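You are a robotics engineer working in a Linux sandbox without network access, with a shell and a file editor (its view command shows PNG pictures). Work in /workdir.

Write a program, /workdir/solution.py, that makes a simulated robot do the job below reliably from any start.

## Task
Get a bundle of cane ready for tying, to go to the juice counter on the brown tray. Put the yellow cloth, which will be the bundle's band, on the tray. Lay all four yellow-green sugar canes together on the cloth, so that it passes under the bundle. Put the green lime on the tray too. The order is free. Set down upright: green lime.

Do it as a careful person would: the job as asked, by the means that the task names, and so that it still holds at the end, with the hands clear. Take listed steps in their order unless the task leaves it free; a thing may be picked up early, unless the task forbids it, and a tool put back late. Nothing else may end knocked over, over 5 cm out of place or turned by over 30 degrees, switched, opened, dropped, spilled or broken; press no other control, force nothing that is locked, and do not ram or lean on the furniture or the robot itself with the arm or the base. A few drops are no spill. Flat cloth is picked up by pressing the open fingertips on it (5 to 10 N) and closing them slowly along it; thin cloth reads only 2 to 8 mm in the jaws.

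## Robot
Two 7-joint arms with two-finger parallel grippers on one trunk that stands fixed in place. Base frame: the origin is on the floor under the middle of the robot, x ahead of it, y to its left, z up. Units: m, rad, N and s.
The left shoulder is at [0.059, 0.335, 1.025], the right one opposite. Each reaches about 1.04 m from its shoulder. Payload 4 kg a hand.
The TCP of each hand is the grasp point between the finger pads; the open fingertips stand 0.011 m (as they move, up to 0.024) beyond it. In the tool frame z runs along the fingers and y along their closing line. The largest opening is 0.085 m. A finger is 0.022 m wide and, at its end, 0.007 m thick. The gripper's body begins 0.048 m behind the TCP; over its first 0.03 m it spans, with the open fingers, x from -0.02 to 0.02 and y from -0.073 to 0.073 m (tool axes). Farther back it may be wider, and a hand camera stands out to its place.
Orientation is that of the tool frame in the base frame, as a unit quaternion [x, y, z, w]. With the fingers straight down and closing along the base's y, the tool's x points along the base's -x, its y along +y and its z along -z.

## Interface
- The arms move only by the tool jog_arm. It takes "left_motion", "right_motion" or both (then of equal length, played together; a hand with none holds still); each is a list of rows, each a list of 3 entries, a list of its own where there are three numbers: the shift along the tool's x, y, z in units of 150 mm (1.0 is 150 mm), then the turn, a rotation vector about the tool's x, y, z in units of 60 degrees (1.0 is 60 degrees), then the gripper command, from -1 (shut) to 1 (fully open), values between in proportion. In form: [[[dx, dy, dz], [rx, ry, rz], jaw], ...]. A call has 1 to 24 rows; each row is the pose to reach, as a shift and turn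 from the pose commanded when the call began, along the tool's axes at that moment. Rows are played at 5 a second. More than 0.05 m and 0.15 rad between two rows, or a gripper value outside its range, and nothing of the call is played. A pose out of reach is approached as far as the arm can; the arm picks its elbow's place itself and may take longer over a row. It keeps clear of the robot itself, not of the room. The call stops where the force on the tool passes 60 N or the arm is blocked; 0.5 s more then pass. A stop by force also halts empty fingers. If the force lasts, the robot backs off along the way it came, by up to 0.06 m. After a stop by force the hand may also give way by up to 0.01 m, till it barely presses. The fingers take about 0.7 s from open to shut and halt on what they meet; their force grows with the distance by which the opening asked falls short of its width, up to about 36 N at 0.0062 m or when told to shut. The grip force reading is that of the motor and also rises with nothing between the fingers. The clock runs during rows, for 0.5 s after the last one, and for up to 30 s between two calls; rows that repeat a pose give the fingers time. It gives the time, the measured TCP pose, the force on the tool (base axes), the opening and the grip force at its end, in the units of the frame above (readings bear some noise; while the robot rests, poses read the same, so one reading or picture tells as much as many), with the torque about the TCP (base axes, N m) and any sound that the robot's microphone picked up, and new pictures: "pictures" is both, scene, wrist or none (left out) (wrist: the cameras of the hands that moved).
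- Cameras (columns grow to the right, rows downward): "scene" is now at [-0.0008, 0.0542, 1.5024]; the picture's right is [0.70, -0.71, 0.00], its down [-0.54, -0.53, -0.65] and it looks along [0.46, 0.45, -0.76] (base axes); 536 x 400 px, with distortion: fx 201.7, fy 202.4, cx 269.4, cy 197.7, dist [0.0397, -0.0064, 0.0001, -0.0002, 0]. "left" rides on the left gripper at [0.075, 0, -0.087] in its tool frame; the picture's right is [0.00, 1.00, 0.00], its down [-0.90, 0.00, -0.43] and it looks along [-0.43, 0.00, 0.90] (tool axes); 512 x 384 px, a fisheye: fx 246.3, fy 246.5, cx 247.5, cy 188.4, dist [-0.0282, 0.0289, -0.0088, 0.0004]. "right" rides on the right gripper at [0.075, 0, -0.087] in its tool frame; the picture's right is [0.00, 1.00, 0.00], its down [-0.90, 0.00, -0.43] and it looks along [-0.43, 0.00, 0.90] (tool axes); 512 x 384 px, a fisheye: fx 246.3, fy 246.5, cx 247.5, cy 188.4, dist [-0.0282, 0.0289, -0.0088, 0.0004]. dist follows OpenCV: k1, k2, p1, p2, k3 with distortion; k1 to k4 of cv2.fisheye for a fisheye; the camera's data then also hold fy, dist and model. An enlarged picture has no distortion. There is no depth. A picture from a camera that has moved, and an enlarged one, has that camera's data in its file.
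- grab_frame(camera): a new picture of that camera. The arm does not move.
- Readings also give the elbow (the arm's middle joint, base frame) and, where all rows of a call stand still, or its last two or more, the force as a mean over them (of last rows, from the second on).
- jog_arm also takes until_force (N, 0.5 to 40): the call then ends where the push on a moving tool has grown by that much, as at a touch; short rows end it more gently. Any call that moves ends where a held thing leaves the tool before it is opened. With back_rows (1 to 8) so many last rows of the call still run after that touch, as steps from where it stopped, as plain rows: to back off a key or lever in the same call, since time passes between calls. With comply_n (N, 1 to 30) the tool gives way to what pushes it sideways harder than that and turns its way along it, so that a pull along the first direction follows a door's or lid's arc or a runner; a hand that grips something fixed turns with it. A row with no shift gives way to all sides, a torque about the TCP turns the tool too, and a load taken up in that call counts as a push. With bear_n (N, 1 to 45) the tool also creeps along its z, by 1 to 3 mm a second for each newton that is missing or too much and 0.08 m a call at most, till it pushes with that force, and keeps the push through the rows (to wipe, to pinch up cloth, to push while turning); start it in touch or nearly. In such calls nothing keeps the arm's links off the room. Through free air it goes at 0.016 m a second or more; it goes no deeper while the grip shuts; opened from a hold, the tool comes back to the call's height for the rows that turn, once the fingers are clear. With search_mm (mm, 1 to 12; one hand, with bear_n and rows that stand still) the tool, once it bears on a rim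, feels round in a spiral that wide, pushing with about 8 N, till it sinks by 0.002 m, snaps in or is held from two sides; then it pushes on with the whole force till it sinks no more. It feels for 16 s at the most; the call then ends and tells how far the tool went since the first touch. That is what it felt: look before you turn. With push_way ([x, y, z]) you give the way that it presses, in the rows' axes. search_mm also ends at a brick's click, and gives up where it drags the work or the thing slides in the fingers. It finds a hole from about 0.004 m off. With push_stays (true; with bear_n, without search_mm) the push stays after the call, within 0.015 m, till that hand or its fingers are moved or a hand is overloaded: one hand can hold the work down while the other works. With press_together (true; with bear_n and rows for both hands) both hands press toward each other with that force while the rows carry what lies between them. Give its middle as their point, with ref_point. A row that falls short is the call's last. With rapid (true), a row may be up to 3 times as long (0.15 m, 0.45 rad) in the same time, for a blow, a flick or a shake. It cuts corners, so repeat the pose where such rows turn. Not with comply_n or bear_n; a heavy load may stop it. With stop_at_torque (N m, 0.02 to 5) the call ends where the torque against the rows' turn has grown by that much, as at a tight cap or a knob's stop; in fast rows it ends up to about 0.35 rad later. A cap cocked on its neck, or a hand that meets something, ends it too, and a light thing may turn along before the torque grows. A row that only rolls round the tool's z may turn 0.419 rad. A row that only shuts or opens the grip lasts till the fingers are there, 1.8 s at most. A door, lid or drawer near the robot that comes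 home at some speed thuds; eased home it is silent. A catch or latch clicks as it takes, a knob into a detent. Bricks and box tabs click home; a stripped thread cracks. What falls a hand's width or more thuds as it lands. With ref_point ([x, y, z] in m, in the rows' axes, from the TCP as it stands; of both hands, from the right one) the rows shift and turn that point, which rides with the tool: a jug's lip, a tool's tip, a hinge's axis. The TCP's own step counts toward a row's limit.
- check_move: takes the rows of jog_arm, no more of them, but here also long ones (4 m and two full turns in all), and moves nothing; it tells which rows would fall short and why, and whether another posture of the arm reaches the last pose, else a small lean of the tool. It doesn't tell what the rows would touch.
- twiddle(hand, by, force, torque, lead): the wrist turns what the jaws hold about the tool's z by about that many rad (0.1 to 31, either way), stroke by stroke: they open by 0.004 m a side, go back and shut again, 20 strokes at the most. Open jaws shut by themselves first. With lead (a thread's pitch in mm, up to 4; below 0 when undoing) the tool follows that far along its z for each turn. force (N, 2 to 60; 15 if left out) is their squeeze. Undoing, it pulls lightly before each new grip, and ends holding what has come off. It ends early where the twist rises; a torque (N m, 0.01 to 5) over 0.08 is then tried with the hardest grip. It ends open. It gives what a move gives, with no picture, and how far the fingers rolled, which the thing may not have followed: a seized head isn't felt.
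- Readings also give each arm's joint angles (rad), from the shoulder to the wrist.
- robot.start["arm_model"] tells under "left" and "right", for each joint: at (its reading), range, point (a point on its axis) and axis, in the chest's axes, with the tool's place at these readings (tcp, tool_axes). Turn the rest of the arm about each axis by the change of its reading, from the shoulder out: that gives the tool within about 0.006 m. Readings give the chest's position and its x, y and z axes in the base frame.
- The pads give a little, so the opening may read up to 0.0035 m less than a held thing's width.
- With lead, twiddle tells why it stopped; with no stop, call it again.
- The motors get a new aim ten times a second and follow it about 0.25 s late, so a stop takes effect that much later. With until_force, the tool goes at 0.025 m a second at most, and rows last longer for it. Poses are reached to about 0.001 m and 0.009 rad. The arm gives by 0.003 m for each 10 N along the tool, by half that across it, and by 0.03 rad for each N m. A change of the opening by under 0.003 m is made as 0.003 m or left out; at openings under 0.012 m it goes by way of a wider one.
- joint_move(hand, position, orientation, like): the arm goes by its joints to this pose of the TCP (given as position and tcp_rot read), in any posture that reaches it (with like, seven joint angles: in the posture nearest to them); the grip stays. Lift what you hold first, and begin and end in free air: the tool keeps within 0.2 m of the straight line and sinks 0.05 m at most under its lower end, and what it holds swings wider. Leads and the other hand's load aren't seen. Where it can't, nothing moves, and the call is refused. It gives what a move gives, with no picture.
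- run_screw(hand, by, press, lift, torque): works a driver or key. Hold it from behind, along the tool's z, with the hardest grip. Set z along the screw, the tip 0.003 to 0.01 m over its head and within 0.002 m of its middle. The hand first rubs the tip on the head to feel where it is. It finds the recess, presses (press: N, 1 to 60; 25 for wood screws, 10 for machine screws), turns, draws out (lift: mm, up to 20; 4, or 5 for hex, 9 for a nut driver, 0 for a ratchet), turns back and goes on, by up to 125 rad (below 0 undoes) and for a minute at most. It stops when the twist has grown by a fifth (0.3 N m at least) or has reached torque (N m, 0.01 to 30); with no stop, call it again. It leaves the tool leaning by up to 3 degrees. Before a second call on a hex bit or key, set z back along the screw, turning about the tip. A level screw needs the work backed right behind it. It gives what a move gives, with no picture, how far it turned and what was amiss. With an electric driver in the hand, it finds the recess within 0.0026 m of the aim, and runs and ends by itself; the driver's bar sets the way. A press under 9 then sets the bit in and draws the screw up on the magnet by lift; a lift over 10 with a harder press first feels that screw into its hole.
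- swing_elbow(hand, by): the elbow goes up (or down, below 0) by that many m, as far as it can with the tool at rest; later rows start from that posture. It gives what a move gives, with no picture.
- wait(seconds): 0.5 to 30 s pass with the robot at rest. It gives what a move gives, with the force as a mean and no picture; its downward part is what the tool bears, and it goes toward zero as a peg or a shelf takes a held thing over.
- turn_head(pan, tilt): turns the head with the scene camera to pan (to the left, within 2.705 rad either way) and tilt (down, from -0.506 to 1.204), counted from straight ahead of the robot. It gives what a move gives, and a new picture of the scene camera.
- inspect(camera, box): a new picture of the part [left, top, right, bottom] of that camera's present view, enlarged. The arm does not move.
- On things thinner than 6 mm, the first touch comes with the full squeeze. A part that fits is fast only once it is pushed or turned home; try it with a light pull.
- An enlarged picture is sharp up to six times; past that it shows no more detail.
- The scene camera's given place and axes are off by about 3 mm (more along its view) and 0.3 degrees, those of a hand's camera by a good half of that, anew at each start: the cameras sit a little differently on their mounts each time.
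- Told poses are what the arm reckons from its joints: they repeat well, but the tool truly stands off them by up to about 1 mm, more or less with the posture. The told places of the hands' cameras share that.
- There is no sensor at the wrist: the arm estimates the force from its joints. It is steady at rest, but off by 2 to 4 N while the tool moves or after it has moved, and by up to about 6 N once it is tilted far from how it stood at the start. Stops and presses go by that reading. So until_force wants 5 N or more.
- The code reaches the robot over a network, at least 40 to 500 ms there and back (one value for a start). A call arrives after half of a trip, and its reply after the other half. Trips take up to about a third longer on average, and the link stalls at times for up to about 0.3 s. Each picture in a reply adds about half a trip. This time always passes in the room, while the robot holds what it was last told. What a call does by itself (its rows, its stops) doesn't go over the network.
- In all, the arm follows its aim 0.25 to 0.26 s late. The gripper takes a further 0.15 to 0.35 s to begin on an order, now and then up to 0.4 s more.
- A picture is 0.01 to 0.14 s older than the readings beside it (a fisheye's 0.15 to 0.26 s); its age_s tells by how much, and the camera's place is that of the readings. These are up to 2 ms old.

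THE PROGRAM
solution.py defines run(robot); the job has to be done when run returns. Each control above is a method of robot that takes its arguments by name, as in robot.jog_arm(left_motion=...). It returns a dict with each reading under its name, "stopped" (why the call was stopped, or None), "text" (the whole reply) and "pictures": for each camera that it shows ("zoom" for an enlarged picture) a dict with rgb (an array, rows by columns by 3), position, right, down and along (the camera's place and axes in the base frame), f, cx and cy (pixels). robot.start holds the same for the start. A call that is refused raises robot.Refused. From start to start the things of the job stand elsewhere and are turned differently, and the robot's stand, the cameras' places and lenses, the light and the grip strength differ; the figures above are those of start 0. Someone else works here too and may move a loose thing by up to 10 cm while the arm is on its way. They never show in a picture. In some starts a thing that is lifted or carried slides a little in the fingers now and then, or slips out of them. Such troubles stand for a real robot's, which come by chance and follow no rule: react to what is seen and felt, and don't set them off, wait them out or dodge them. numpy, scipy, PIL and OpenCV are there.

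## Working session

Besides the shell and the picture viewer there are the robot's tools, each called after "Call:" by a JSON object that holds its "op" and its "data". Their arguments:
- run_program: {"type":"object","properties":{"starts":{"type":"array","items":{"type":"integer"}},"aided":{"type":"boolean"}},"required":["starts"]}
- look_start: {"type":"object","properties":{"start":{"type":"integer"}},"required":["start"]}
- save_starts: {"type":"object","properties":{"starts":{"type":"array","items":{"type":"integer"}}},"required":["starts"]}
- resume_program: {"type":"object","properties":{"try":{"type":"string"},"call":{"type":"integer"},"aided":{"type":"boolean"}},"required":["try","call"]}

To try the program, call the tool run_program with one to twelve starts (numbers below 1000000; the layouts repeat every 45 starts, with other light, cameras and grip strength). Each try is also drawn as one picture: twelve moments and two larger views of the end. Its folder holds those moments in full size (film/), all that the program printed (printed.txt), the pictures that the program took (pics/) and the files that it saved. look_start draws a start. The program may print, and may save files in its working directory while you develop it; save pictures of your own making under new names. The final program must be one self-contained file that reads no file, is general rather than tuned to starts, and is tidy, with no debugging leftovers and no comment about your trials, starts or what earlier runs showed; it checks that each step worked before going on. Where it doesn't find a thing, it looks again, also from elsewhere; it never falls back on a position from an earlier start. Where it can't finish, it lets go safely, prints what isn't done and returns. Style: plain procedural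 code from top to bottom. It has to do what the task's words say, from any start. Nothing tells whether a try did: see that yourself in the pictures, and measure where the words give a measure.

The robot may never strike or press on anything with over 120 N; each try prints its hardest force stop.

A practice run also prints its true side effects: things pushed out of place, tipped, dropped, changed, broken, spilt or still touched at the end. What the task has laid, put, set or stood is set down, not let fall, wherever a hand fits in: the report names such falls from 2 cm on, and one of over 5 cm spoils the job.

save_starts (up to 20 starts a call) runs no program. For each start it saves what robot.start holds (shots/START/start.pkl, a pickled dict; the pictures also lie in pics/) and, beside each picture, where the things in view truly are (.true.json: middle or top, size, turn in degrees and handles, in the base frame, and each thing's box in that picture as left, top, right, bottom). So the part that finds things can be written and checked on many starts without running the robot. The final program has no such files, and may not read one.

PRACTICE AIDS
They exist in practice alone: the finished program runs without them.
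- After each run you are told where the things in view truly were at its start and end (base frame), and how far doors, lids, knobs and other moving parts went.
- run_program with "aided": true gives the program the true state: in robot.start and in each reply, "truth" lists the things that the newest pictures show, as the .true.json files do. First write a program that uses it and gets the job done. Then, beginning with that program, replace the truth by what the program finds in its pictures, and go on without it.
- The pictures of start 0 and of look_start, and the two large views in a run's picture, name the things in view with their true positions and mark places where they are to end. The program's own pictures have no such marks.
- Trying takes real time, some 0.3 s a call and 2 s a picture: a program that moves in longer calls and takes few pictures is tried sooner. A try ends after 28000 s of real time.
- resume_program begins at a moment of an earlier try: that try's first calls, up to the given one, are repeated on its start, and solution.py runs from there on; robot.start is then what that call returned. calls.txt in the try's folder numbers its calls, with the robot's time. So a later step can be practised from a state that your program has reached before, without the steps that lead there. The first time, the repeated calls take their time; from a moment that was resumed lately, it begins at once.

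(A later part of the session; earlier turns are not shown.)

```bash
cd /workdir; cat dev/build.sh; wc -l src/*.py; cat src/1_head.py
```

```text
#!/bin/bash
cd /workdir; cat src/1_head.py src/2_see.py src/3_job.py > solution.py
[ -n "$1" ] && cat "$@" >> solution.py
python3 -m pyflakes solution.py 2>/dev/null; wc -l solution.py
  365 src/1_head.py
  347 src/2_see.py
  693 src/3_job.py
 1405 total
"""Get a bundle of cane ready for tying.

The cloth is drawn onto the tray by one corner and squared up, the lime is set down beside it, and
the four canes are laid across the cloth and pushed together. What the hand at the tray cannot reach
is first brought nearer by the other hand. The tray is looked at after every step, and what is seen
there decides the next one. Last, the patches on the lime's peel show whether it has to be stood up.

Lengths are in m and angles in rad, in the base frame. A thing is a dict with its "kind", its middle
"at" and its "yaw", the direction of its first size. A waypoint is (position, rotation, opening).
"""
from itertools import permutations, product

import cv2
import numpy as np
from scipy.ndimage import gaussian_filter1d
from scipy.optimize import least_squares
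from scipy.spatial.transform import Rotation

UP = np.array([0.0, 0.0, 1.0])

# The things
COUNTER = 0.90
TRAY_FLOOR = COUNTER + 0.004
TRAY_RIM = COUNTER + 0.018
RIM_WIDTH = 0.0205
CLOTH_THICKNESS = 0.0015
CANE_RADIUS = 0.0145
LIME_RADIUS = 0.026
CANES = 4
HALF_SIZE = {"tray": (0.2065, 0.1565), "cloth": (0.11, 0.11), "cane": (0.13, CANE_RADIUS),
             "lime": (LIME_RADIUS, LIME_RADIUS), "bottle": (0.03, 0.055),
             "nozzle": (0.022, 0.011), "spout": (0.11, 0.011), "dispenser": (0.06, 0.085), "wall": (0.05, 2.0)}
HEIGHTS = {"tray": (0, 0.91), "cane": (0, 0.92), "bottle": (0, 1.17), "nozzle": (1.09, 1.2), "spout": (1.145, 1.3),
           "dispenser": (1.26, 1.5), "wall": (0, 2.0)}

# The upright lime's peel, as red over green: rings from top to bottom, each from -x round by -y
PEEL = 0.22 + 0.022 * np.array([list(ring) for ring in """
    222222222222222222222222222222222222 222222222222222222222222222222222222 333222211111222334433322222233333333
    544321111111223344444332222234445455 654321111111222334443332222344555555 654321111111112233332332223344444445
    554211111111111234322223333343333334 553211111112222345421123443332222223 332111111233223455321123454321111112
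    221111113444445553211113455421111111 111111124666656642111113456532111111 111122335777776532111113556542111111
    111233445789877532111123555542111111 111234556899987542111123444432111111 112345567899987542111112233221111111
    223456678888876543211111222111111112 334456677777765443222221111111122222 444445555555544444333333332233333333
    """.split()], np.float32)
RESTING_LEANS = np.radians([0, 46, 76, 110, 147, 180])  # each on any of its eight sides
LYING_LEAN = RESTING_LEANS[2]

# The dispenser on the wall, whose spout juts out low over the counter
BUTTON_HEIGHT = 1.345
SIGN_ABOVE_BUTTON = 0.076
BEHIND_BUTTON = {"nozzle": -0.14, "spout": -0.02, "dispenser": 0.055, "wall": 0.16}

# The robot
SIDE = {"left": 1, "right": -1}
OTHER = {"left": "right", "right": "left"}
WRIST_TO_TCP = 0.309
WRIST_REACH = (0.27, 0.71)
STRETCHED_REACH = 0.733
LEAST_TILT, MOST_TILT, STRETCHED_TILT = 0.15, 1.15, 1.25
FULL_OPENING = 0.085
HALF_FINGER = 0.011
FINGER_THICKNESS = 0.007
CAMERA_AT = np.array([0.075, 0.0, -0.087])
CAMERA_ALONG = np.array([-0.43, 0.0, 0.90])
HAND_BALLS = np.array([  # x, y, z in the tool frame and radius: fingers, knuckles, cameras, body, wrist
    (0, -0.035, 0.005, 0.012), (0, 0.035, 0.005, 0.012), (0, -0.052, -0.04, 0.018), (0, 0.052, -0.04, 0.018),
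    (0, -0.052, -0.08, 0.018), (0, 0.052, -0.08, 0.018), (0.083, 0, -0.101, 0.019), (0.06, -0.03, -0.155, 0.019),
    (0.06, 0, -0.155, 0.019), (0.06, 0.03, -0.155, 0.019), (-0.036, 0, -0.104, 0.024), (0, 0, -0.125, 0.04),
    (0, 0, -0.17, 0.04), (0, 0, -0.215, 0.04), (0, 0, -0.26, 0.046), (0, 0, -0.31, 0.06)])

# The handling
TRAVEL_HEIGHT = COUNTER + 0.1
CARRY_LIFT = 0.046
SAFE_GAP = 0.025
LEAST_ROOM = -0.02  # the boxes and balls that stand for the things and the hand are generous
GRIP_TILT = 0.3
MOST_GRIP_TILT = {"lime": MOST_TILT, "cane": 0.98}  # any flatter, and the hand's body touches the cane
SLOT_PITCH = 0.042  # a cane and room for a finger
PINCH_INSET = 0.028
PINCH_LIFT = 0.06
ENTRY_SKEW = 0.4
ENTRY_DEPTH = {1: 0.07, -1: 0.04}

state = {}  # the last reading, the things as last seen, and counts of the attempts made


class Trouble(Exception):
    """A step went wrong: the hands let go and the counter is looked at anew."""


# ---------------------------------------------------------------- geometry

def unit(heading):
    return np.array([np.cos(heading), np.sin(heading), 0.0])


def heading_of(vector):
    return float(np.arctan2(vector[1], vector[0]))


def wrap(angle, period=2 * np.pi):
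    return (angle + period / 2) % period - period / 2


def at_height(point, z):
    return np.array([point[0], point[1], z])


def apart(a, b):
    return float(np.hypot(a[0] - b[0], a[1] - b[1]))


def local(points, origin, heading):
    """Offsets of points from the origin: along the heading, and to its left."""
    offset = np.asarray(points)[..., :2] - origin[:2]
    return offset @ unit(heading)[:2], offset @ unit(heading + np.pi / 2)[:2]


def box_distance(points, thing):
    """Distance of points from a thing's outline seen from above; below 0 inside."""
    along, across = local(points, thing["at"], thing["yaw"])
    half = HALF_SIZE[thing["kind"]]
    dx, dy = np.abs(along) - half[0], np.abs(across) - half[1]
    return np.hypot(np.maximum(dx, 0), np.maximum(dy, 0)) + np.minimum(np.maximum(dx, dy), 0)


def obstacle_distance(points, thing):
    """Like box_distance, but of the tray only the rim counts, with a margin."""
    distance = box_distance(points, thing)
    return np.abs(distance + RIM_WIDTH / 2) - RIM_WIDTH / 2 - 0.004 if thing["kind"] == "tray" else distance


def gap(thing, other):
    """Free space between a cane or the lime and another thing."""
    length, radius = HALF_SIZE[thing["kind"]]
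    axis = thing["at"] + np.linspace(-1, 1, 25)[:, None] * (length - radius) * unit(thing["yaw"])
    return box_distance(axis, other).min() - radius


def on_tray(point, margin=0.0):
    return state["tray"] is not None and box_distance(point, state["tray"]) < -margin


def support_height(point):
    return TRAY_FLOOR if on_tray(point) else COUNTER


# ---------------------------------------------------------------- moving

def pose(hand):
    reading = state["reading"]
    return np.array(reading[hand + "_position"]), Rotation.from_quat(reading[hand + "_tcp_rot"]).as_matrix()


def opening_of(hand):
    return state["reading"][hand + "_opening"]


def holds(hand):
    """Whether something keeps the jaws wider than they were told."""
    asked = state["jaw"][hand]
    return opening_of(hand) > asked + (0.004 if asked else 0.0003)


def radial(hand, point):
    return heading_of(point - state["shoulder"][hand])


def tool_frame(heading, tilt):
    """Fingers down, leaning forward along the heading and closing across it; the camera is on top."""
    return Rotation.from_euler("ZY", [heading, -tilt]).as_matrix() @ np.diag([1.0, -1.0, -1.0])


def fingertip_reach(opening):
    """How far the fingertips stand beyond the TCP."""
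    return float(np.interp(opening, [0, 0.03, 0.05, 0.07, 0.085], [0.0237, 0.023, 0.0205, 0.016, 0.011]))


def tips_at(point, rotation, opening):
    """Waypoint with the lowest edge of the fingertips at the point."""
    drop = HALF_FINGER * abs(rotation[2, 0]) + (opening / 2 + FINGER_THICKNESS) * abs(rotation[2, 1])
    return point - fingertip_reach(opening) * rotation[:, 2] + drop * UP, rotation, opening


def raised(waypoint, height):
    return waypoint[0] + height * UP, waypoint[1], waypoint[2]


def here(hand):
    return (*pose(hand), state["jaw"][hand])


def wrist_of(position, rotation):
    return position - WRIST_TO_TCP * rotation[:, 2]


def reaches(hand, position, rotation, farthest=WRIST_REACH[1]):
    return WRIST_REACH[0] < np.linalg.norm(wrist_of(position, rotation) - state["shoulder"][hand]) < farthest


def gets_to(hand, point, heading, tilt):
    """Whether the fingers get to the point and a little above it."""
    rotation = tool_frame(heading, tilt)
    return reaches(hand, point + 0.05 * UP - 0.015 * rotation[:, 2], rotation)


def least_tilt(hand, point, heading):
    """The least tilt at which the fingers get to the point; inf if none will do."""
    tilts = np.arange(LEAST_TILT, MOST_TILT, 0.02)
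    return next((tilt for tilt in tilts if gets_to(hand, point, heading, tilt)), np.inf)


def looking_at(hand, target, heading, liked_tilt, distance):
    """Waypoint with the target in the middle of the hand's picture.

    The wrist keeps well away from the shoulder's axis, near which the arm would wind up.
    """
    options = []
    for tilt in np.arange(0, MOST_TILT + 0.15, 0.03):
        rotation = tool_frame(heading, tilt)
        position = target - rotation @ (distance * CAMERA_ALONG + CAMERA_AT)
        cramped = max(0, 0.43 - apart(wrist_of(position, rotation), state["shoulder"][hand]))
        cost = abs(tilt - liked_tilt) + 10 * cramped if reaches(hand, position, rotation) else 10 - tilt
        options.append((cost, (position, rotation, FULL_OPENING)))
    return min(options, key=lambda option: option[0])[1]


def standby(hand):
    """Waypoint out of the head's view of the counter, and far from the wall."""
    position = state["shoulder"][hand] + 0.42 * unit(state["ahead"] + 0.45 * SIDE[hand])
    return at_height(position, COUNTER + 0.21), tool_frame(state["ahead"], 0.0), FULL_OPENING


def ball_centres(waypoint):
    return waypoint[0] + HAND_BALLS[:, :3] @ waypoint[1].T


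def clearances(path, things):
    """Free space between the hand and the things, every centimetre along a path."""
    centres = np.concatenate([np.linspace(ball_centres(a), ball_centres(b), int(np.linalg.norm(b[0] - a[0]) / 0.01) + 2)
                              for a, b in zip(path, path[1:])])
    gaps = np.ones(len(centres))
    for thing in things:
        low, high = HEIGHTS[thing["kind"]]
        level, upright = obstacle_distance(centres, thing), np.maximum(low - centres[..., 2], centres[..., 2] - high)
        outside = np.hypot(np.maximum(level, 0), np.maximum(upright, 0)) + np.minimum(np.maximum(level, upright), 0)
        gaps = np.minimum(gaps, (outside - HAND_BALLS[:, 3]).min(axis=1))
    return gaps


def tall_things():
    return state["fixtures"] + ([state["bottle"]] if state["bottle"] else [])


def drawn_forward(points):
    """The shift, straight away from the wall, that brings the points in front of the spout."""
    if not state["fixtures"]:
        return np.zeros(3)
    nozzle = state["fixtures"][0]
    return -max(0, np.max(local(points, nozzle["at"], nozzle["yaw"])[0]) + 0.07) * unit(nozzle["yaw"])


def ways_out(waypoint, height):
    """Ways up to that height: straight up, up and then away from the wall, or away and then up."""
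    position, rotation, opening = waypoint
    up, away = max(0, height - position[2]) * UP, drawn_forward(ball_centres(waypoint))
    clear = np.minimum(up, 0.01)
    return [[(position + shift, rotation, opening) for shift in shifts]
            for shifts in ((0, up), (0, up, up + away), (0, clear, clear + away, up + away))]


def way_to(hand, waypoint, height=TRAVEL_HEIGHT):
    """Path to a waypoint over the low things and round the tall ones."""
    def cost(path):
        gaps = clearances(path, tall_things())
        return np.maximum(0, SAFE_GAP + 0.01 - gaps).sum() + 1e-4 * len(gaps)

    path = min((out + back[::-1] for out in ways_out(here(hand), height) for back in ways_out(waypoint, height)),
               key=cost)
    return [b for a, b in zip(path, path[1:-1]) if np.linalg.norm(b[0] - a[0]) > 0.003] + [waypoint]


def rows_along(hand, path, step):
    """The path cut into short rows; the tool rolls the way that suits its last joint."""
    position, rotation = pose(hand)
    joint = state["reading"][hand + "_joint angles"][6]
    rows = []
    for goal, goal_rotation, opening in path:
        turn = Rotation.from_matrix(rotation.T @ goal_rotation)
        roll = min(2 * np.arctan2(*turn.as_quat()[2:]) + 2 * np.pi * np.arange(-1, 2),
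                   key=lambda angle: abs(joint + SIDE[hand] * angle) + 0.5 * abs(angle))
        swing = (turn * Rotation.from_rotvec([0, 0, -roll])).as_rotvec()
        count = int(max(np.linalg.norm(goal - position) / step, np.hypot(np.linalg.norm(swing), roll) / 0.14)) + 1
        for share in np.arange(1, count + 1) / count:
            part = Rotation.from_rotvec(share * swing) * Rotation.from_rotvec([0, 0, share * roll])
            rows.append((position + share * (goal - position), rotation @ part.as_matrix(), opening))
        position, rotation, joint = goal, goal_rotation, joint + SIDE[hand] * roll
    return rows


def jog_row(base, row):
    return [(base[1].T @ (row[0] - base[0]) / 0.15).tolist(),
            (Rotation.from_matrix(base[1].T @ row[1]).as_rotvec() / np.radians(60)).tolist(),
            float(np.clip(2 * row[2] / FULL_OPENING - 1, -1, 1))]


def move(robot, paths, step=0.045, pictures="none", miss=0.03, **guard):
    """Take each hand in paths through its waypoints. Only a guarded move may end early."""
    rows = {hand: rows_along(hand, path, step) for hand, path in paths.items()}
    count = max(map(len, rows.values())) + (0 if guard else 2)
    rows = {hand: rows[hand] + rows[hand][-1:] * (count - len(rows[hand])) for hand in rows}
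    base = {hand: pose(hand) for hand in rows}
    for first in range(0, count, 24):
        last = min(first + 24, count)
        motions = {hand + "_motion": [jog_row(base[hand], row) for row in rows[hand][first:last]] for hand in rows}
        reply = state["reading"] = robot.jog_arm(**motions, pictures=pictures if last == count else "none", **guard)
        base = {hand: rows[hand][last - 1] for hand in rows}
        state["jaw"].update({hand: base[hand][2] for hand in rows})
        if reply["stopped"] and guard:
            return
        if reply["stopped"]:
            raise Trouble(reply["stopped"])
    for hand in rows:
        if not guard and np.linalg.norm(pose(hand)[0] - base[hand][0]) > miss:
            raise Trouble(f"the {hand} hand fell short")


def untwist(robot, hand):
    """Bring an arm back to its plain posture, elbow up, if its joints have wound away from that."""
    def plain(position, rotation):
        return [-SIDE[hand] * radial(hand, wrist_of(position, rotation)), 0.5, 0, 1.4, 0, 1.0, 0]

    joints = np.array(state["reading"][hand + "_joint angles"])
    if joints[1] > 0 and joints[5] > 0.25 and np.abs(joints - plain(*pose(hand)))[[0, 2, 4]].max() < 1.0:
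        return
    position, rotation, _ = standby(hand)
    move(robot, {hand: way_to(hand, standby(hand))}, miss=np.inf)
    try:
        state["reading"] = robot.swing_elbow(hand=hand, by=0.3)
        state["reading"] = robot.joint_move(hand=hand, position=position.tolist(), like=plain(position, rotation),
                                            orientation=Rotation.from_matrix(rotation).as_quat().tolist())
    except robot.Refused as refusal:
        print(f"the {hand} arm keeps its posture: {refusal}")


def set_jaws(robot, hand, opening):
    """Open or shut the jaws on the spot, and give them time to get there."""
    row = (*pose(hand), opening)
    state["reading"] = robot.jog_arm(**{hand + "_motion": [jog_row(row, row)]}, pictures="none")
    state["jaw"][hand] = opening


def feel_to(robot, hand, waypoint, slack):
    """Go on gently until the tool touches, and return how far short of the waypoint that was.

    The force reading wanders, so a touch more than slack before it is tried once more, a little harder.
    """
    for force in (5, 8):
        move(robot, {hand: [waypoint]}, step=0.005, until_force=force)
        short = np.linalg.norm(pose(hand)[0] - waypoint[0])
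        if short < slack:
            break
    return short
```

```bash
cd /workdir; cat src/2_see.py
```

```text
# ---------------------------------------------------------------- seeing

def project(picture, points):
    """Columns and rows at which points appear in a picture."""
    offset = np.asarray(points, float) - picture["position"]
    x, y, z = offset @ picture["right"], offset @ picture["down"], offset @ picture["along"]
    k, sideways = picture["dist"], np.hypot(x, y) + 1e-12
    if picture["model"] == "fisheye":
        r = np.minimum(np.arctan2(sideways, z), 1.5)
        r = r * np.polyval([k[3], k[2], k[1], k[0], 1], r ** 2)
    else:
        r = np.tan(np.minimum(np.arctan2(sideways, z), 1.1))
        r = np.where(r < 1.9, r * np.polyval([k[4], k[1], k[0], 1], r ** 2), 9)
    return picture["f"] * r * x / sideways + picture["cx"], picture["fy"] * r * y / sideways + picture["cy"]


def chroma(rgb):
    """Log ratios of red and of blue to green, which hardly change with the brightness."""
    logs = np.log(rgb + 6)
    return logs[..., 0] - logs[..., 1], logs[..., 2] - logs[..., 1]


def colour_cast(rgb, earlier):
    """Chroma of a picture's greys, sought near the camera's earlier one if there is any."""
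    red, blue = chroma(rgb)
    usable = (rgb[..., 1] > 40) & (rgb.max(axis=2) < 240)
    cast = np.zeros(2) if earlier is None else earlier
    for radius in (0.3, 0.15, 0.08) if earlier is None else (0.07,):
        grey = usable & (np.hypot(red - cast[0], blue - cast[1]) < radius)
        if grey.sum() > 3000:
            cast = np.array([np.median(red[grey]), np.median(blue[grey])])
    return cast


def gripper_mask(picture, hand):
    """The pixels of a hand's picture that its gripper covers or that lie outside the lens's circle."""
    position, rotation = pose(hand)
    inner, tip = opening_of(hand) / 2, fingertip_reach(opening_of(hand))
    half = np.array([(0.035, 0, -0.061), (0.035, min(0.01, 0.4 * inner), -0.061),
                     (-0.011, inner - 0.003, tip - 0.045), (-0.011, inner, tip), (0.009, inner, tip - 0.002),
                     (0.009, inner + 0.008, tip - 0.002), (0.011, inner + 0.011, tip - 0.018),
                     (0.013, inner + 0.012, tip - 0.039), (0.013, inner + 0.03, tip - 0.044),
                     (0.013, 0.06 + 0.4 * inner, -0.066), (0.013, 0.08, -0.1), (0.04, 0, -0.11)])
    outline = np.vstack([np.linspace(a, b, 6) for a, b in zip(half, half[1:])])
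    outline = np.vstack([outline, outline[::-1] * [1, -1, 1]])
    mask = np.ones(picture["rgb"].shape[:2], np.uint8)
    cv2.circle(mask, (int(picture["cx"]), int(picture["cy"])), int(1.05 * picture["f"]), 0, -1)
    pixels = np.column_stack(project(picture, position + outline @ rotation.T))
    cv2.fillPoly(mask, [np.round(pixels).astype(np.int32)], 1)
    return cv2.dilate(mask, np.ones((7, 7), np.uint8))


def arms_mask(picture):
    """The pixels of the head's picture that the arms cover."""
    mask = np.zeros(picture["rgb"].shape[:2], np.uint8)
    for hand in SIDE:
        position, rotation = pose(hand)
        joints = [state["shoulder"][hand], np.array(state["reading"][hand + "_elbow"]),
                  wrist_of(position, rotation), position - 0.04 * rotation[:, 2]]
        for point in np.vstack([np.linspace(a, b, 12) for a, b in zip(joints, joints[1:])]):
            column, row = project(picture, point)
            depth = max(0.15, (point - picture["position"]) @ picture["along"])
            cv2.circle(mask, (int(column), int(row)), int(0.06 * picture["f"] / depth), 1, -1)
    return mask


def latest_picture(camera):
    """That camera's picture in the last reading, made ready for top_view."""
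    picture = dict(state["reading"]["pictures"][camera])
    picture["smooth"] = cv2.GaussianBlur(picture["rgb"].astype(np.float32), (0, 0), 0.6)
    picture["cast"] = state["cast"][camera] = colour_cast(picture["smooth"], state["cast"].get(camera))
    picture["hidden"] = arms_mask(picture) if camera == "scene" else gripper_mask(picture, camera)
    return picture


def colours_at(picture, points):
    """Masks of the colours that the picture shows in the directions of a grid of points."""
    columns, rows = (pixels.astype(np.float32) for pixels in project(picture, points))
    rgb = cv2.remap(picture["smooth"], columns, rows, cv2.INTER_LINEAR)
    known = cv2.remap(1 - picture["hidden"], columns, rows, cv2.INTER_NEAREST) > 0
    red, blue = chroma(rgb)
    red, yellow = red - picture["cast"][0], picture["cast"][1] - blue
    warm = (red > np.maximum(0.255 - 0.3 * yellow, -0.08)) | (rgb[..., 0] > 244)  # overexposure clips the red
    cloth = (yellow > 0.45) & warm & (red < 0.3 * yellow)
    colours = {
        "cloth": cloth,
        "cane": (yellow > 0.27) & (yellow < 1.0) & (np.abs(red) < 0.1) & (red < 0.17 * yellow) & ~cloth,
        "lime": (yellow > 0.3) & (red < -0.22 * yellow) & (red > -0.9 * yellow),
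        "tray": (red > 0.17) & (yellow > 0.15 * red) & (yellow < 1.15 * red),
        "deep brown": (red - 0.6 * yellow > 0.18) & (yellow > 0.3 * red) & (red < 0.6),
        "teal": (red < -0.3) & (yellow < -0.5 * red),
        "dark green": (red < -0.2) & (yellow > -0.2 * red) & (yellow < -red),
    }
    view = {kind: mask & known & (rgb.max(axis=2) > 14) for kind, mask in colours.items()}
    return dict(view, points=points, known=known, brightness=np.log(rgb.mean(axis=2) + 6), eye=picture["position"])


def top_view(picture, centre, reach, cell):
    """The level plane through centre as the picture shows it, sorted by colour."""
    steps = np.arange(-reach, reach, cell)
    x, y = np.meshgrid(centre[0] + steps, centre[1] + steps)
    return dict(colours_at(picture, np.dstack([x, y, np.full_like(x, centre[2])])), cell=cell)


def disc(diameter, cell):
    size = max(3, int(round(diameter / cell)) | 1)
    return cv2.getStructuringElement(cv2.MORPH_ELLIPSE, (size, size))


def cleaned(view, kind):
    """A colour's mask without specks, thin fringes and pinholes."""
    mask = cv2.morphologyEx(view[kind].astype(np.uint8), cv2.MORPH_CLOSE, disc(0.004, view["cell"]))
    width = 0.005 if kind in ("tray", "teal") else 0.011
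    return cv2.morphologyEx(mask, cv2.MORPH_OPEN, disc(width, view["cell"])) > 0


def shape_points(kind):
    """Points, about a thing's middle, whose hull is its shape."""
    length, width = HALF_SIZE[kind]
    turn = np.linspace(0, 2 * np.pi, 24, endpoint=False) + 0.01
    cos, sin = np.cos(turn), np.sin(turn)
    if kind == "lime":
        return length * np.array([(c * np.cos(up), s * np.cos(up), np.sin(up))
                                  for up in np.linspace(-1.4, 1.4, 13) for c, s in zip(cos, sin)])
    if kind == "cane":
        return np.array([(end, width * c, width * s) for end in (-length, length) for c, s in zip(cos, sin)])
    corner = 0.03 if kind == "tray" else 0.0
    return np.column_stack([np.sign(cos) * (length - corner) + corner * cos,
                            np.sign(sin) * (width - corner) + corner * sin, 0 * turn])


def outside_silhouette(points, shape, place, z, eye):
    """Distance of points on the plane z from the silhouette that a shape at (x, y, yaw) casts on it."""
    cos, sin = np.cos(place[2]), np.sin(place[2])
    body = shape @ np.array([[cos, sin, 0], [-sin, cos, 0], [0, 0, 1]]) + [place[0], place[1], z]
    flat = eye[:2] + (body[:, :2] - eye[:2]) * ((z - eye[2]) / (body[:, 2:] - eye[2]))
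    hull = flat[cv2.convexHull((flat - place[:2]).astype(np.float32), returnPoints=False)[:, 0]]
    sides = np.roll(hull, -1, axis=0) - hull
    normals = sides[:, ::-1] * [1, -1] / (np.linalg.norm(sides, axis=1, keepdims=True) + 1e-12)
    return (points[..., :2] @ normals.T - np.sum(normals * hull, axis=1)).max(axis=-1)


def best_match(view, kind, mask, cover):
    """Rough (x, y, yaw) at which the thing's box best fills the mask, and the share that it fills."""
    length, width = HALF_SIZE[kind]
    stride = max(1, int(round((0.004 if kind == "cane" else 0.009) / view["cell"])))
    cell = stride * view["cell"]
    margin = int(0.08 / view["cell"])
    crop = (slice(max(0, rows.min() - margin), rows.max() + margin, stride),
            slice(max(0, columns.min() - margin), columns.max() + margin, stride))
    hit = mask[crop].astype(np.float32)
    gain = hit - (view["known"] & (mask == 0) & ~cover)[crop]
    steps = np.arange(-int(np.hypot(length, width) / cell) - 3, int(np.hypot(length, width) / cell) + 4) * cell
    grid = np.dstack(np.meshgrid(steps, steps))
    best = (-np.inf, None)
    for yaw in np.arange(0, np.pi / 2 if length == width else np.pi, 0.06):
        distance = box_distance(grid, {"kind": kind, "at": np.zeros(3), "yaw": yaw})
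        inside = np.clip(0.5 - distance / cell, 0, 1).astype(np.float32)
        fringe = ((distance > cell) & (distance < 3 * cell)).astype(np.float32)
        score = (cv2.filter2D(gain, -1, inside, borderType=cv2.BORDER_CONSTANT)
                 - 0.4 * cv2.filter2D(hit, -1, fringe, borderType=cv2.BORDER_CONSTANT)) / inside.sum()
        peak = np.unravel_index(score.argmax(), score.shape)
        if score[peak] > best[0]:
            best = (score[peak], np.array([*view["points"][crop][peak][:2], yaw]))
    return best[1], best[0]


def fit_outline(view, kind, mask, cover, place):
    """The thing whose silhouette follows the mask's free edges, starting from a rough (x, y, yaw)."""
    z, shape, square = view["points"][0, 0, 2], shape_points(kind), np.ones((3, 3), np.uint8)
    free = view["known"] & ~mask & ~cover
    edge = ((mask & (cv2.dilate(free.astype(np.uint8), square) > 0))
            | (free & (cv2.dilate(mask.astype(np.uint8), square) > 0)))
    points = view["points"][edge]
    for band in (0.02, 0.008):
        near = points[np.abs(outside_silhouette(points, shape, place, z, view["eye"])) < band]
        if len(near) < 12:
            return None
        near, start = near[::len(near) // 700 + 1], place
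        place = start + least_squares(
            lambda step: np.r_[outside_silhouette(near, shape, start + step, z, view["eye"]), 0.05 * step],
            np.zeros(3), loss="soft_l1", f_scale=band / 5, x_scale=[1, 1, 8], max_nfev=20).x
    thing = {"kind": kind, "at": at_height(place, z), "yaw": place[2]}
    around = box_distance(view["points"], thing) < 0.05
    distance = np.full(mask.shape, 1.0)
    distance[around] = outside_silhouette(view["points"][around], shape, place, z, view["eye"])
    inside, fringe = distance < 0, (distance > 0.005) & (distance < 0.013)
    thing["shown"] = (inside & mask).sum() / max(1, inside.sum())
    thing["missing"] = (inside & free).sum() / max(1, inside.sum())
    thing["spill"] = (fringe & mask).sum() / max(1, fringe.sum())
    thing["cells"] = distance < -0.001
    return thing


def find_tray(picture, near, reach):
    view = top_view(picture, at_height(near, TRAY_RIM - 0.002), reach + 0.27, 0.002 + reach / 250)
    mask = cleaned(view, "tray")
    if mask.sum() * view["cell"] ** 2 < 0.015:
        return None
    load = cleaned(view, "cloth") | cleaned(view, "cane") | cleaned(view, "lime")
    cover = cv2.dilate(load.astype(np.uint8), disc(0.015, view["cell"])) > 0
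    weights = mask * np.where(view["deep brown"], 1.0, 0.25)  # reflections in the counter are paler
    tray = fit_outline(view, "tray", mask, cover, best_match(view, "tray", weights, cover)[0])
    return tray if tray and tray["shown"] > 0.15 and tray["missing"] < 0.3 and tray["spill"] < 0.4 else None


def find_cloth(picture, near, reach):
    """The cloth, with the "outline", "middle" and "area" (1 when open) of what shows of it."""
    view = top_view(picture, at_height(near, support_height(near) + CLOTH_THICKNESS), reach + 0.18,
                    0.002 + reach / 250)
    mask = cleaned(view, "cloth")
    if mask.sum() * view["cell"] ** 2 < 0.004:
        return None
    cover = cv2.dilate(cleaned(view, "cane").astype(np.uint8), disc(0.012, view["cell"])) > 0
    cloth = fit_outline(view, "cloth", mask, cover, best_match(view, "cloth", mask, cover)[0])
    if cloth is None or cloth["shown"] < 0.08:
        return None
    labels = cv2.connectedComponents(mask.astype(np.uint8))[1]
    points = view["points"][np.isin(labels, np.unique(labels[mask & cloth["cells"]]))]
    cloth["outline"] = cv2.convexHull(points[:, :2].astype(np.float32))[:, 0].astype(float)
    cloth["middle"] = points.mean(axis=0)
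    cloth["area"] = len(points) * view["cell"] ** 2 / (2 * HALF_SIZE["cloth"][0]) ** 2
    return cloth


def settled(thing, eye):
    """A cane or the lime, moved along the line of sight until it rests on what is under it."""
    z = support_height(thing["at"]) + HALF_SIZE[thing["kind"]][1]
    return dict(thing, at=eye + (thing["at"] - eye) * (z - eye[2]) / (thing["at"][2] - eye[2]))


def find_canes(picture, near, reach):
    view = top_view(picture, at_height(near, support_height(near) + CANE_RADIUS), reach + 0.16,
                    0.0015 + reach / 300)
    mask, cover = cleaned(view, "cane"), np.zeros_like(view["known"])
    grooves = cv2.morphologyEx(view["brightness"], cv2.MORPH_BLACKHAT, disc(0.006, view["cell"])) > 0.06
    mask &= ~(grooves & (cv2.morphologyEx(mask.astype(np.uint8), cv2.MORPH_OPEN, disc(0.045, view["cell"])) > 0))
    canes = []
    for _ in range(CANES + 2):
        if mask.sum() * view["cell"] ** 2 < 0.002:
            break
        place, share = best_match(view, "cane", mask, cover)
        cane = fit_outline(view, "cane", mask, cover, place) if share > 0.2 else None
        if cane is None:
            break
        mask = cv2.morphologyEx((mask & ~cane["cells"]).astype(np.uint8), cv2.MORPH_OPEN,
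                                disc(0.011, view["cell"])) > 0
        if cane["shown"] > 0.35 and cane["missing"] < 0.35:
            canes.append(settled(cane, view["eye"]))
    return canes


def find_lime(picture, near, reach):
    view = top_view(picture, at_height(near, support_height(near) + LIME_RADIUS), reach + 0.06,
                    0.001 + reach / 300)
    count, labels, stats, _ = cv2.connectedComponentsWithStats(cleaned(view, "lime").astype(np.uint8))
    limes = []
    for label in range(1, count):
        if not 0.0007 < stats[label, cv2.CC_STAT_AREA] * view["cell"] ** 2 < 0.007:
            continue
        blob = np.zeros(labels.shape, np.uint8)
        cv2.fillConvexPoly(blob, cv2.convexHull(cv2.findNonZero((labels == label).astype(np.uint8))), 1)
        place = np.array([*view["points"][blob > 0].mean(axis=0)[:2], 0.0])
        lime = fit_outline(view, "lime", blob > 0, np.zeros_like(view["known"]), place)
        if lime and lime["shown"] > 0.4 and lime["missing"] < 0.3 and lime["spill"] < 0.1:
            limes.append(settled(lime, view["eye"]))
    return min(limes, key=lambda lime: lime["missing"] + lime["spill"], default=None)


def peel_samples(picture, lime):
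    """A row for each of many spots of the peel: its direction from the middle, tone, weight and tints.

    The tints are the ways in which the light, the mirrored tray and the background may shift the tones.
    """
    directions = Rotation.random(600, 0).apply(UP)
    sight = (picture["position"] - lime["at"]) / np.linalg.norm(picture["position"] - lime["at"])
    directions = directions[directions @ sight > 0.6]
    facing = directions @ sight - 0.05
    points = lime["at"] + (LIME_RADIUS - 0.0015) * directions
    columns, rows = (pixels[None].astype(np.float32) for pixels in project(picture, points))
    rgb = cv2.remap(cv2.GaussianBlur(picture["smooth"], (0, 0), 3), columns, rows, cv2.INTER_LINEAR)[0]
    red, green, blue = (rgb * np.exp([-picture["cast"][0], 0, -picture["cast"][1]])).T ** 2.2
    red, green = red - blue, np.maximum(green - blue, 1)  # the blue is gloss
    mirrored = np.median(green) / green / (1 + np.exp((2 * facing * directions[:, 2] - sight[2]) / 0.15))
    return np.column_stack([directions, red / green, np.minimum(facing - 0.5, 0.3),
                            np.full_like(red, 7), 7 * blue / green, 22 * mirrored, 22 * (1 - facing)])


def lime_lean(samples):
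    """By how much the lime leans and toward which heading, from the resting pose that best fits its peel."""
    poses = np.array(list(product(np.radians(np.arange(0, 360, 5)), RESTING_LEANS, np.pi / 8 * np.arange(1, 16, 2))))
    x, y, z = (samples[:, :3] @ Rotation.from_euler("ZYZ", poses).as_matrix()).astype(np.float32).T
    tones, weights, tints = samples[:, 3:4], samples[:, 4], samples[:, 5:]
    cell = np.pi / len(PEEL)
    errors = tones - cv2.remap(np.hstack([PEEL, PEEL]), (np.arctan2(-y, -x) / cell - 0.5) % PEEL.shape[1],
                               np.arctan2(np.hypot(x, y), z) / cell - 0.5, cv2.INTER_LINEAR,
                               borderMode=cv2.BORDER_REPLICATE)
    noise = np.diag(weights.sum() / weights) + tints @ tints.T
    misfit = np.sum(errors * np.linalg.solve(noise, errors), axis=0)
    heading, lean, _ = poses[np.argmin(misfit * np.where(poses[:, 1] > 0, 1.2, 1))]  # upright is the likeliest
    return lean, heading


def find_bottle(picture, near, reach):
    """The spray bottle, from the lower edge of its teal label."""
    view = top_view(picture, at_height(near, COUNTER + 0.012), reach, 0.003)
    points = view["points"][cleaned(view, "teal")]
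    if len(points) < 150:
        return None
    distance = np.linalg.norm(points - view["eye"], axis=1)
    front = points[distance < np.percentile(distance, 1) + 0.025].mean(axis=0)
    foot = at_height(front + 0.008 * unit(heading_of(front - view["eye"])), COUNTER)
    return {"kind": "bottle", "at": foot, "yaw": state["fixtures"][0]["yaw"] if state["fixtures"] else state["ahead"]}


def square_to_wall(picture, heading):
    """The direction, nearest to the heading, that most of the room's level edges share or cross."""
    view = top_view(picture, at_height(0.7 * unit(state["ahead"]), COUNTER), 0.55, 0.004)
    dy, dx = np.gradient(cv2.GaussianBlur(view["brightness"], (0, 0), 2.0))
    weights = np.minimum(np.hypot(dx, dy), 0.05) * cv2.erode(view["known"].astype(np.uint8), disc(0.06, 0.004))
    votes, angles = np.histogram(np.arctan2(dy, dx) % (np.pi / 2), 180, (0, np.pi / 2), weights=weights)
    return heading + wrap(angles[gaussian_filter1d(votes, 4, mode="wrap").argmax()] - heading, np.pi / 2)


def find_fixtures(picture):
    """The dispenser's parts and the wall. The spacing of its green button and sign tells the distance."""
    cell = 0.002
    headings, slopes = np.meshgrid(state["ahead"] + np.arange(-1.1, 1.1, cell), np.arange(-0.35, 0.05, cell))
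    view = colours_at(picture, picture["position"] + np.dstack([np.cos(headings), np.sin(headings), slopes]))
    mask = cv2.morphologyEx(view["dark green"].astype(np.uint8), cv2.MORPH_CLOSE, disc(0.014, cell))
    blobs = []
    for contour in cv2.findContours(mask, cv2.RETR_EXTERNAL, cv2.CHAIN_APPROX_SIMPLE)[0]:
        moments = cv2.moments(cv2.convexHull(contour))
        if moments["m00"] > 100:
            blobs.append((headings[0, 0] + cell * moments["m10"] / moments["m00"],
                          slopes[0, 0] + cell * moments["m01"] / moments["m00"], moments["m00"] * cell ** 2))
    for (heading, slope, area), (sign_heading, sign_slope, sign_area) in permutations(blobs, 2):
        distance = SIGN_ABOVE_BUTTON / max(sign_slope - slope, 1e-3)
        button = picture["position"] + distance * (unit(heading) + slope * UP)
        if abs(sign_heading - heading) < 0.02 and abs(button[2] - BUTTON_HEIGHT) < 0.03 and 4 < sign_area / area < 9:
            yaw = square_to_wall(picture, heading)
            return [{"kind": kind, "at": button + depth * unit(yaw), "yaw": yaw}
                    for kind, depth in BEHIND_BUTTON.items()]
    return []
```

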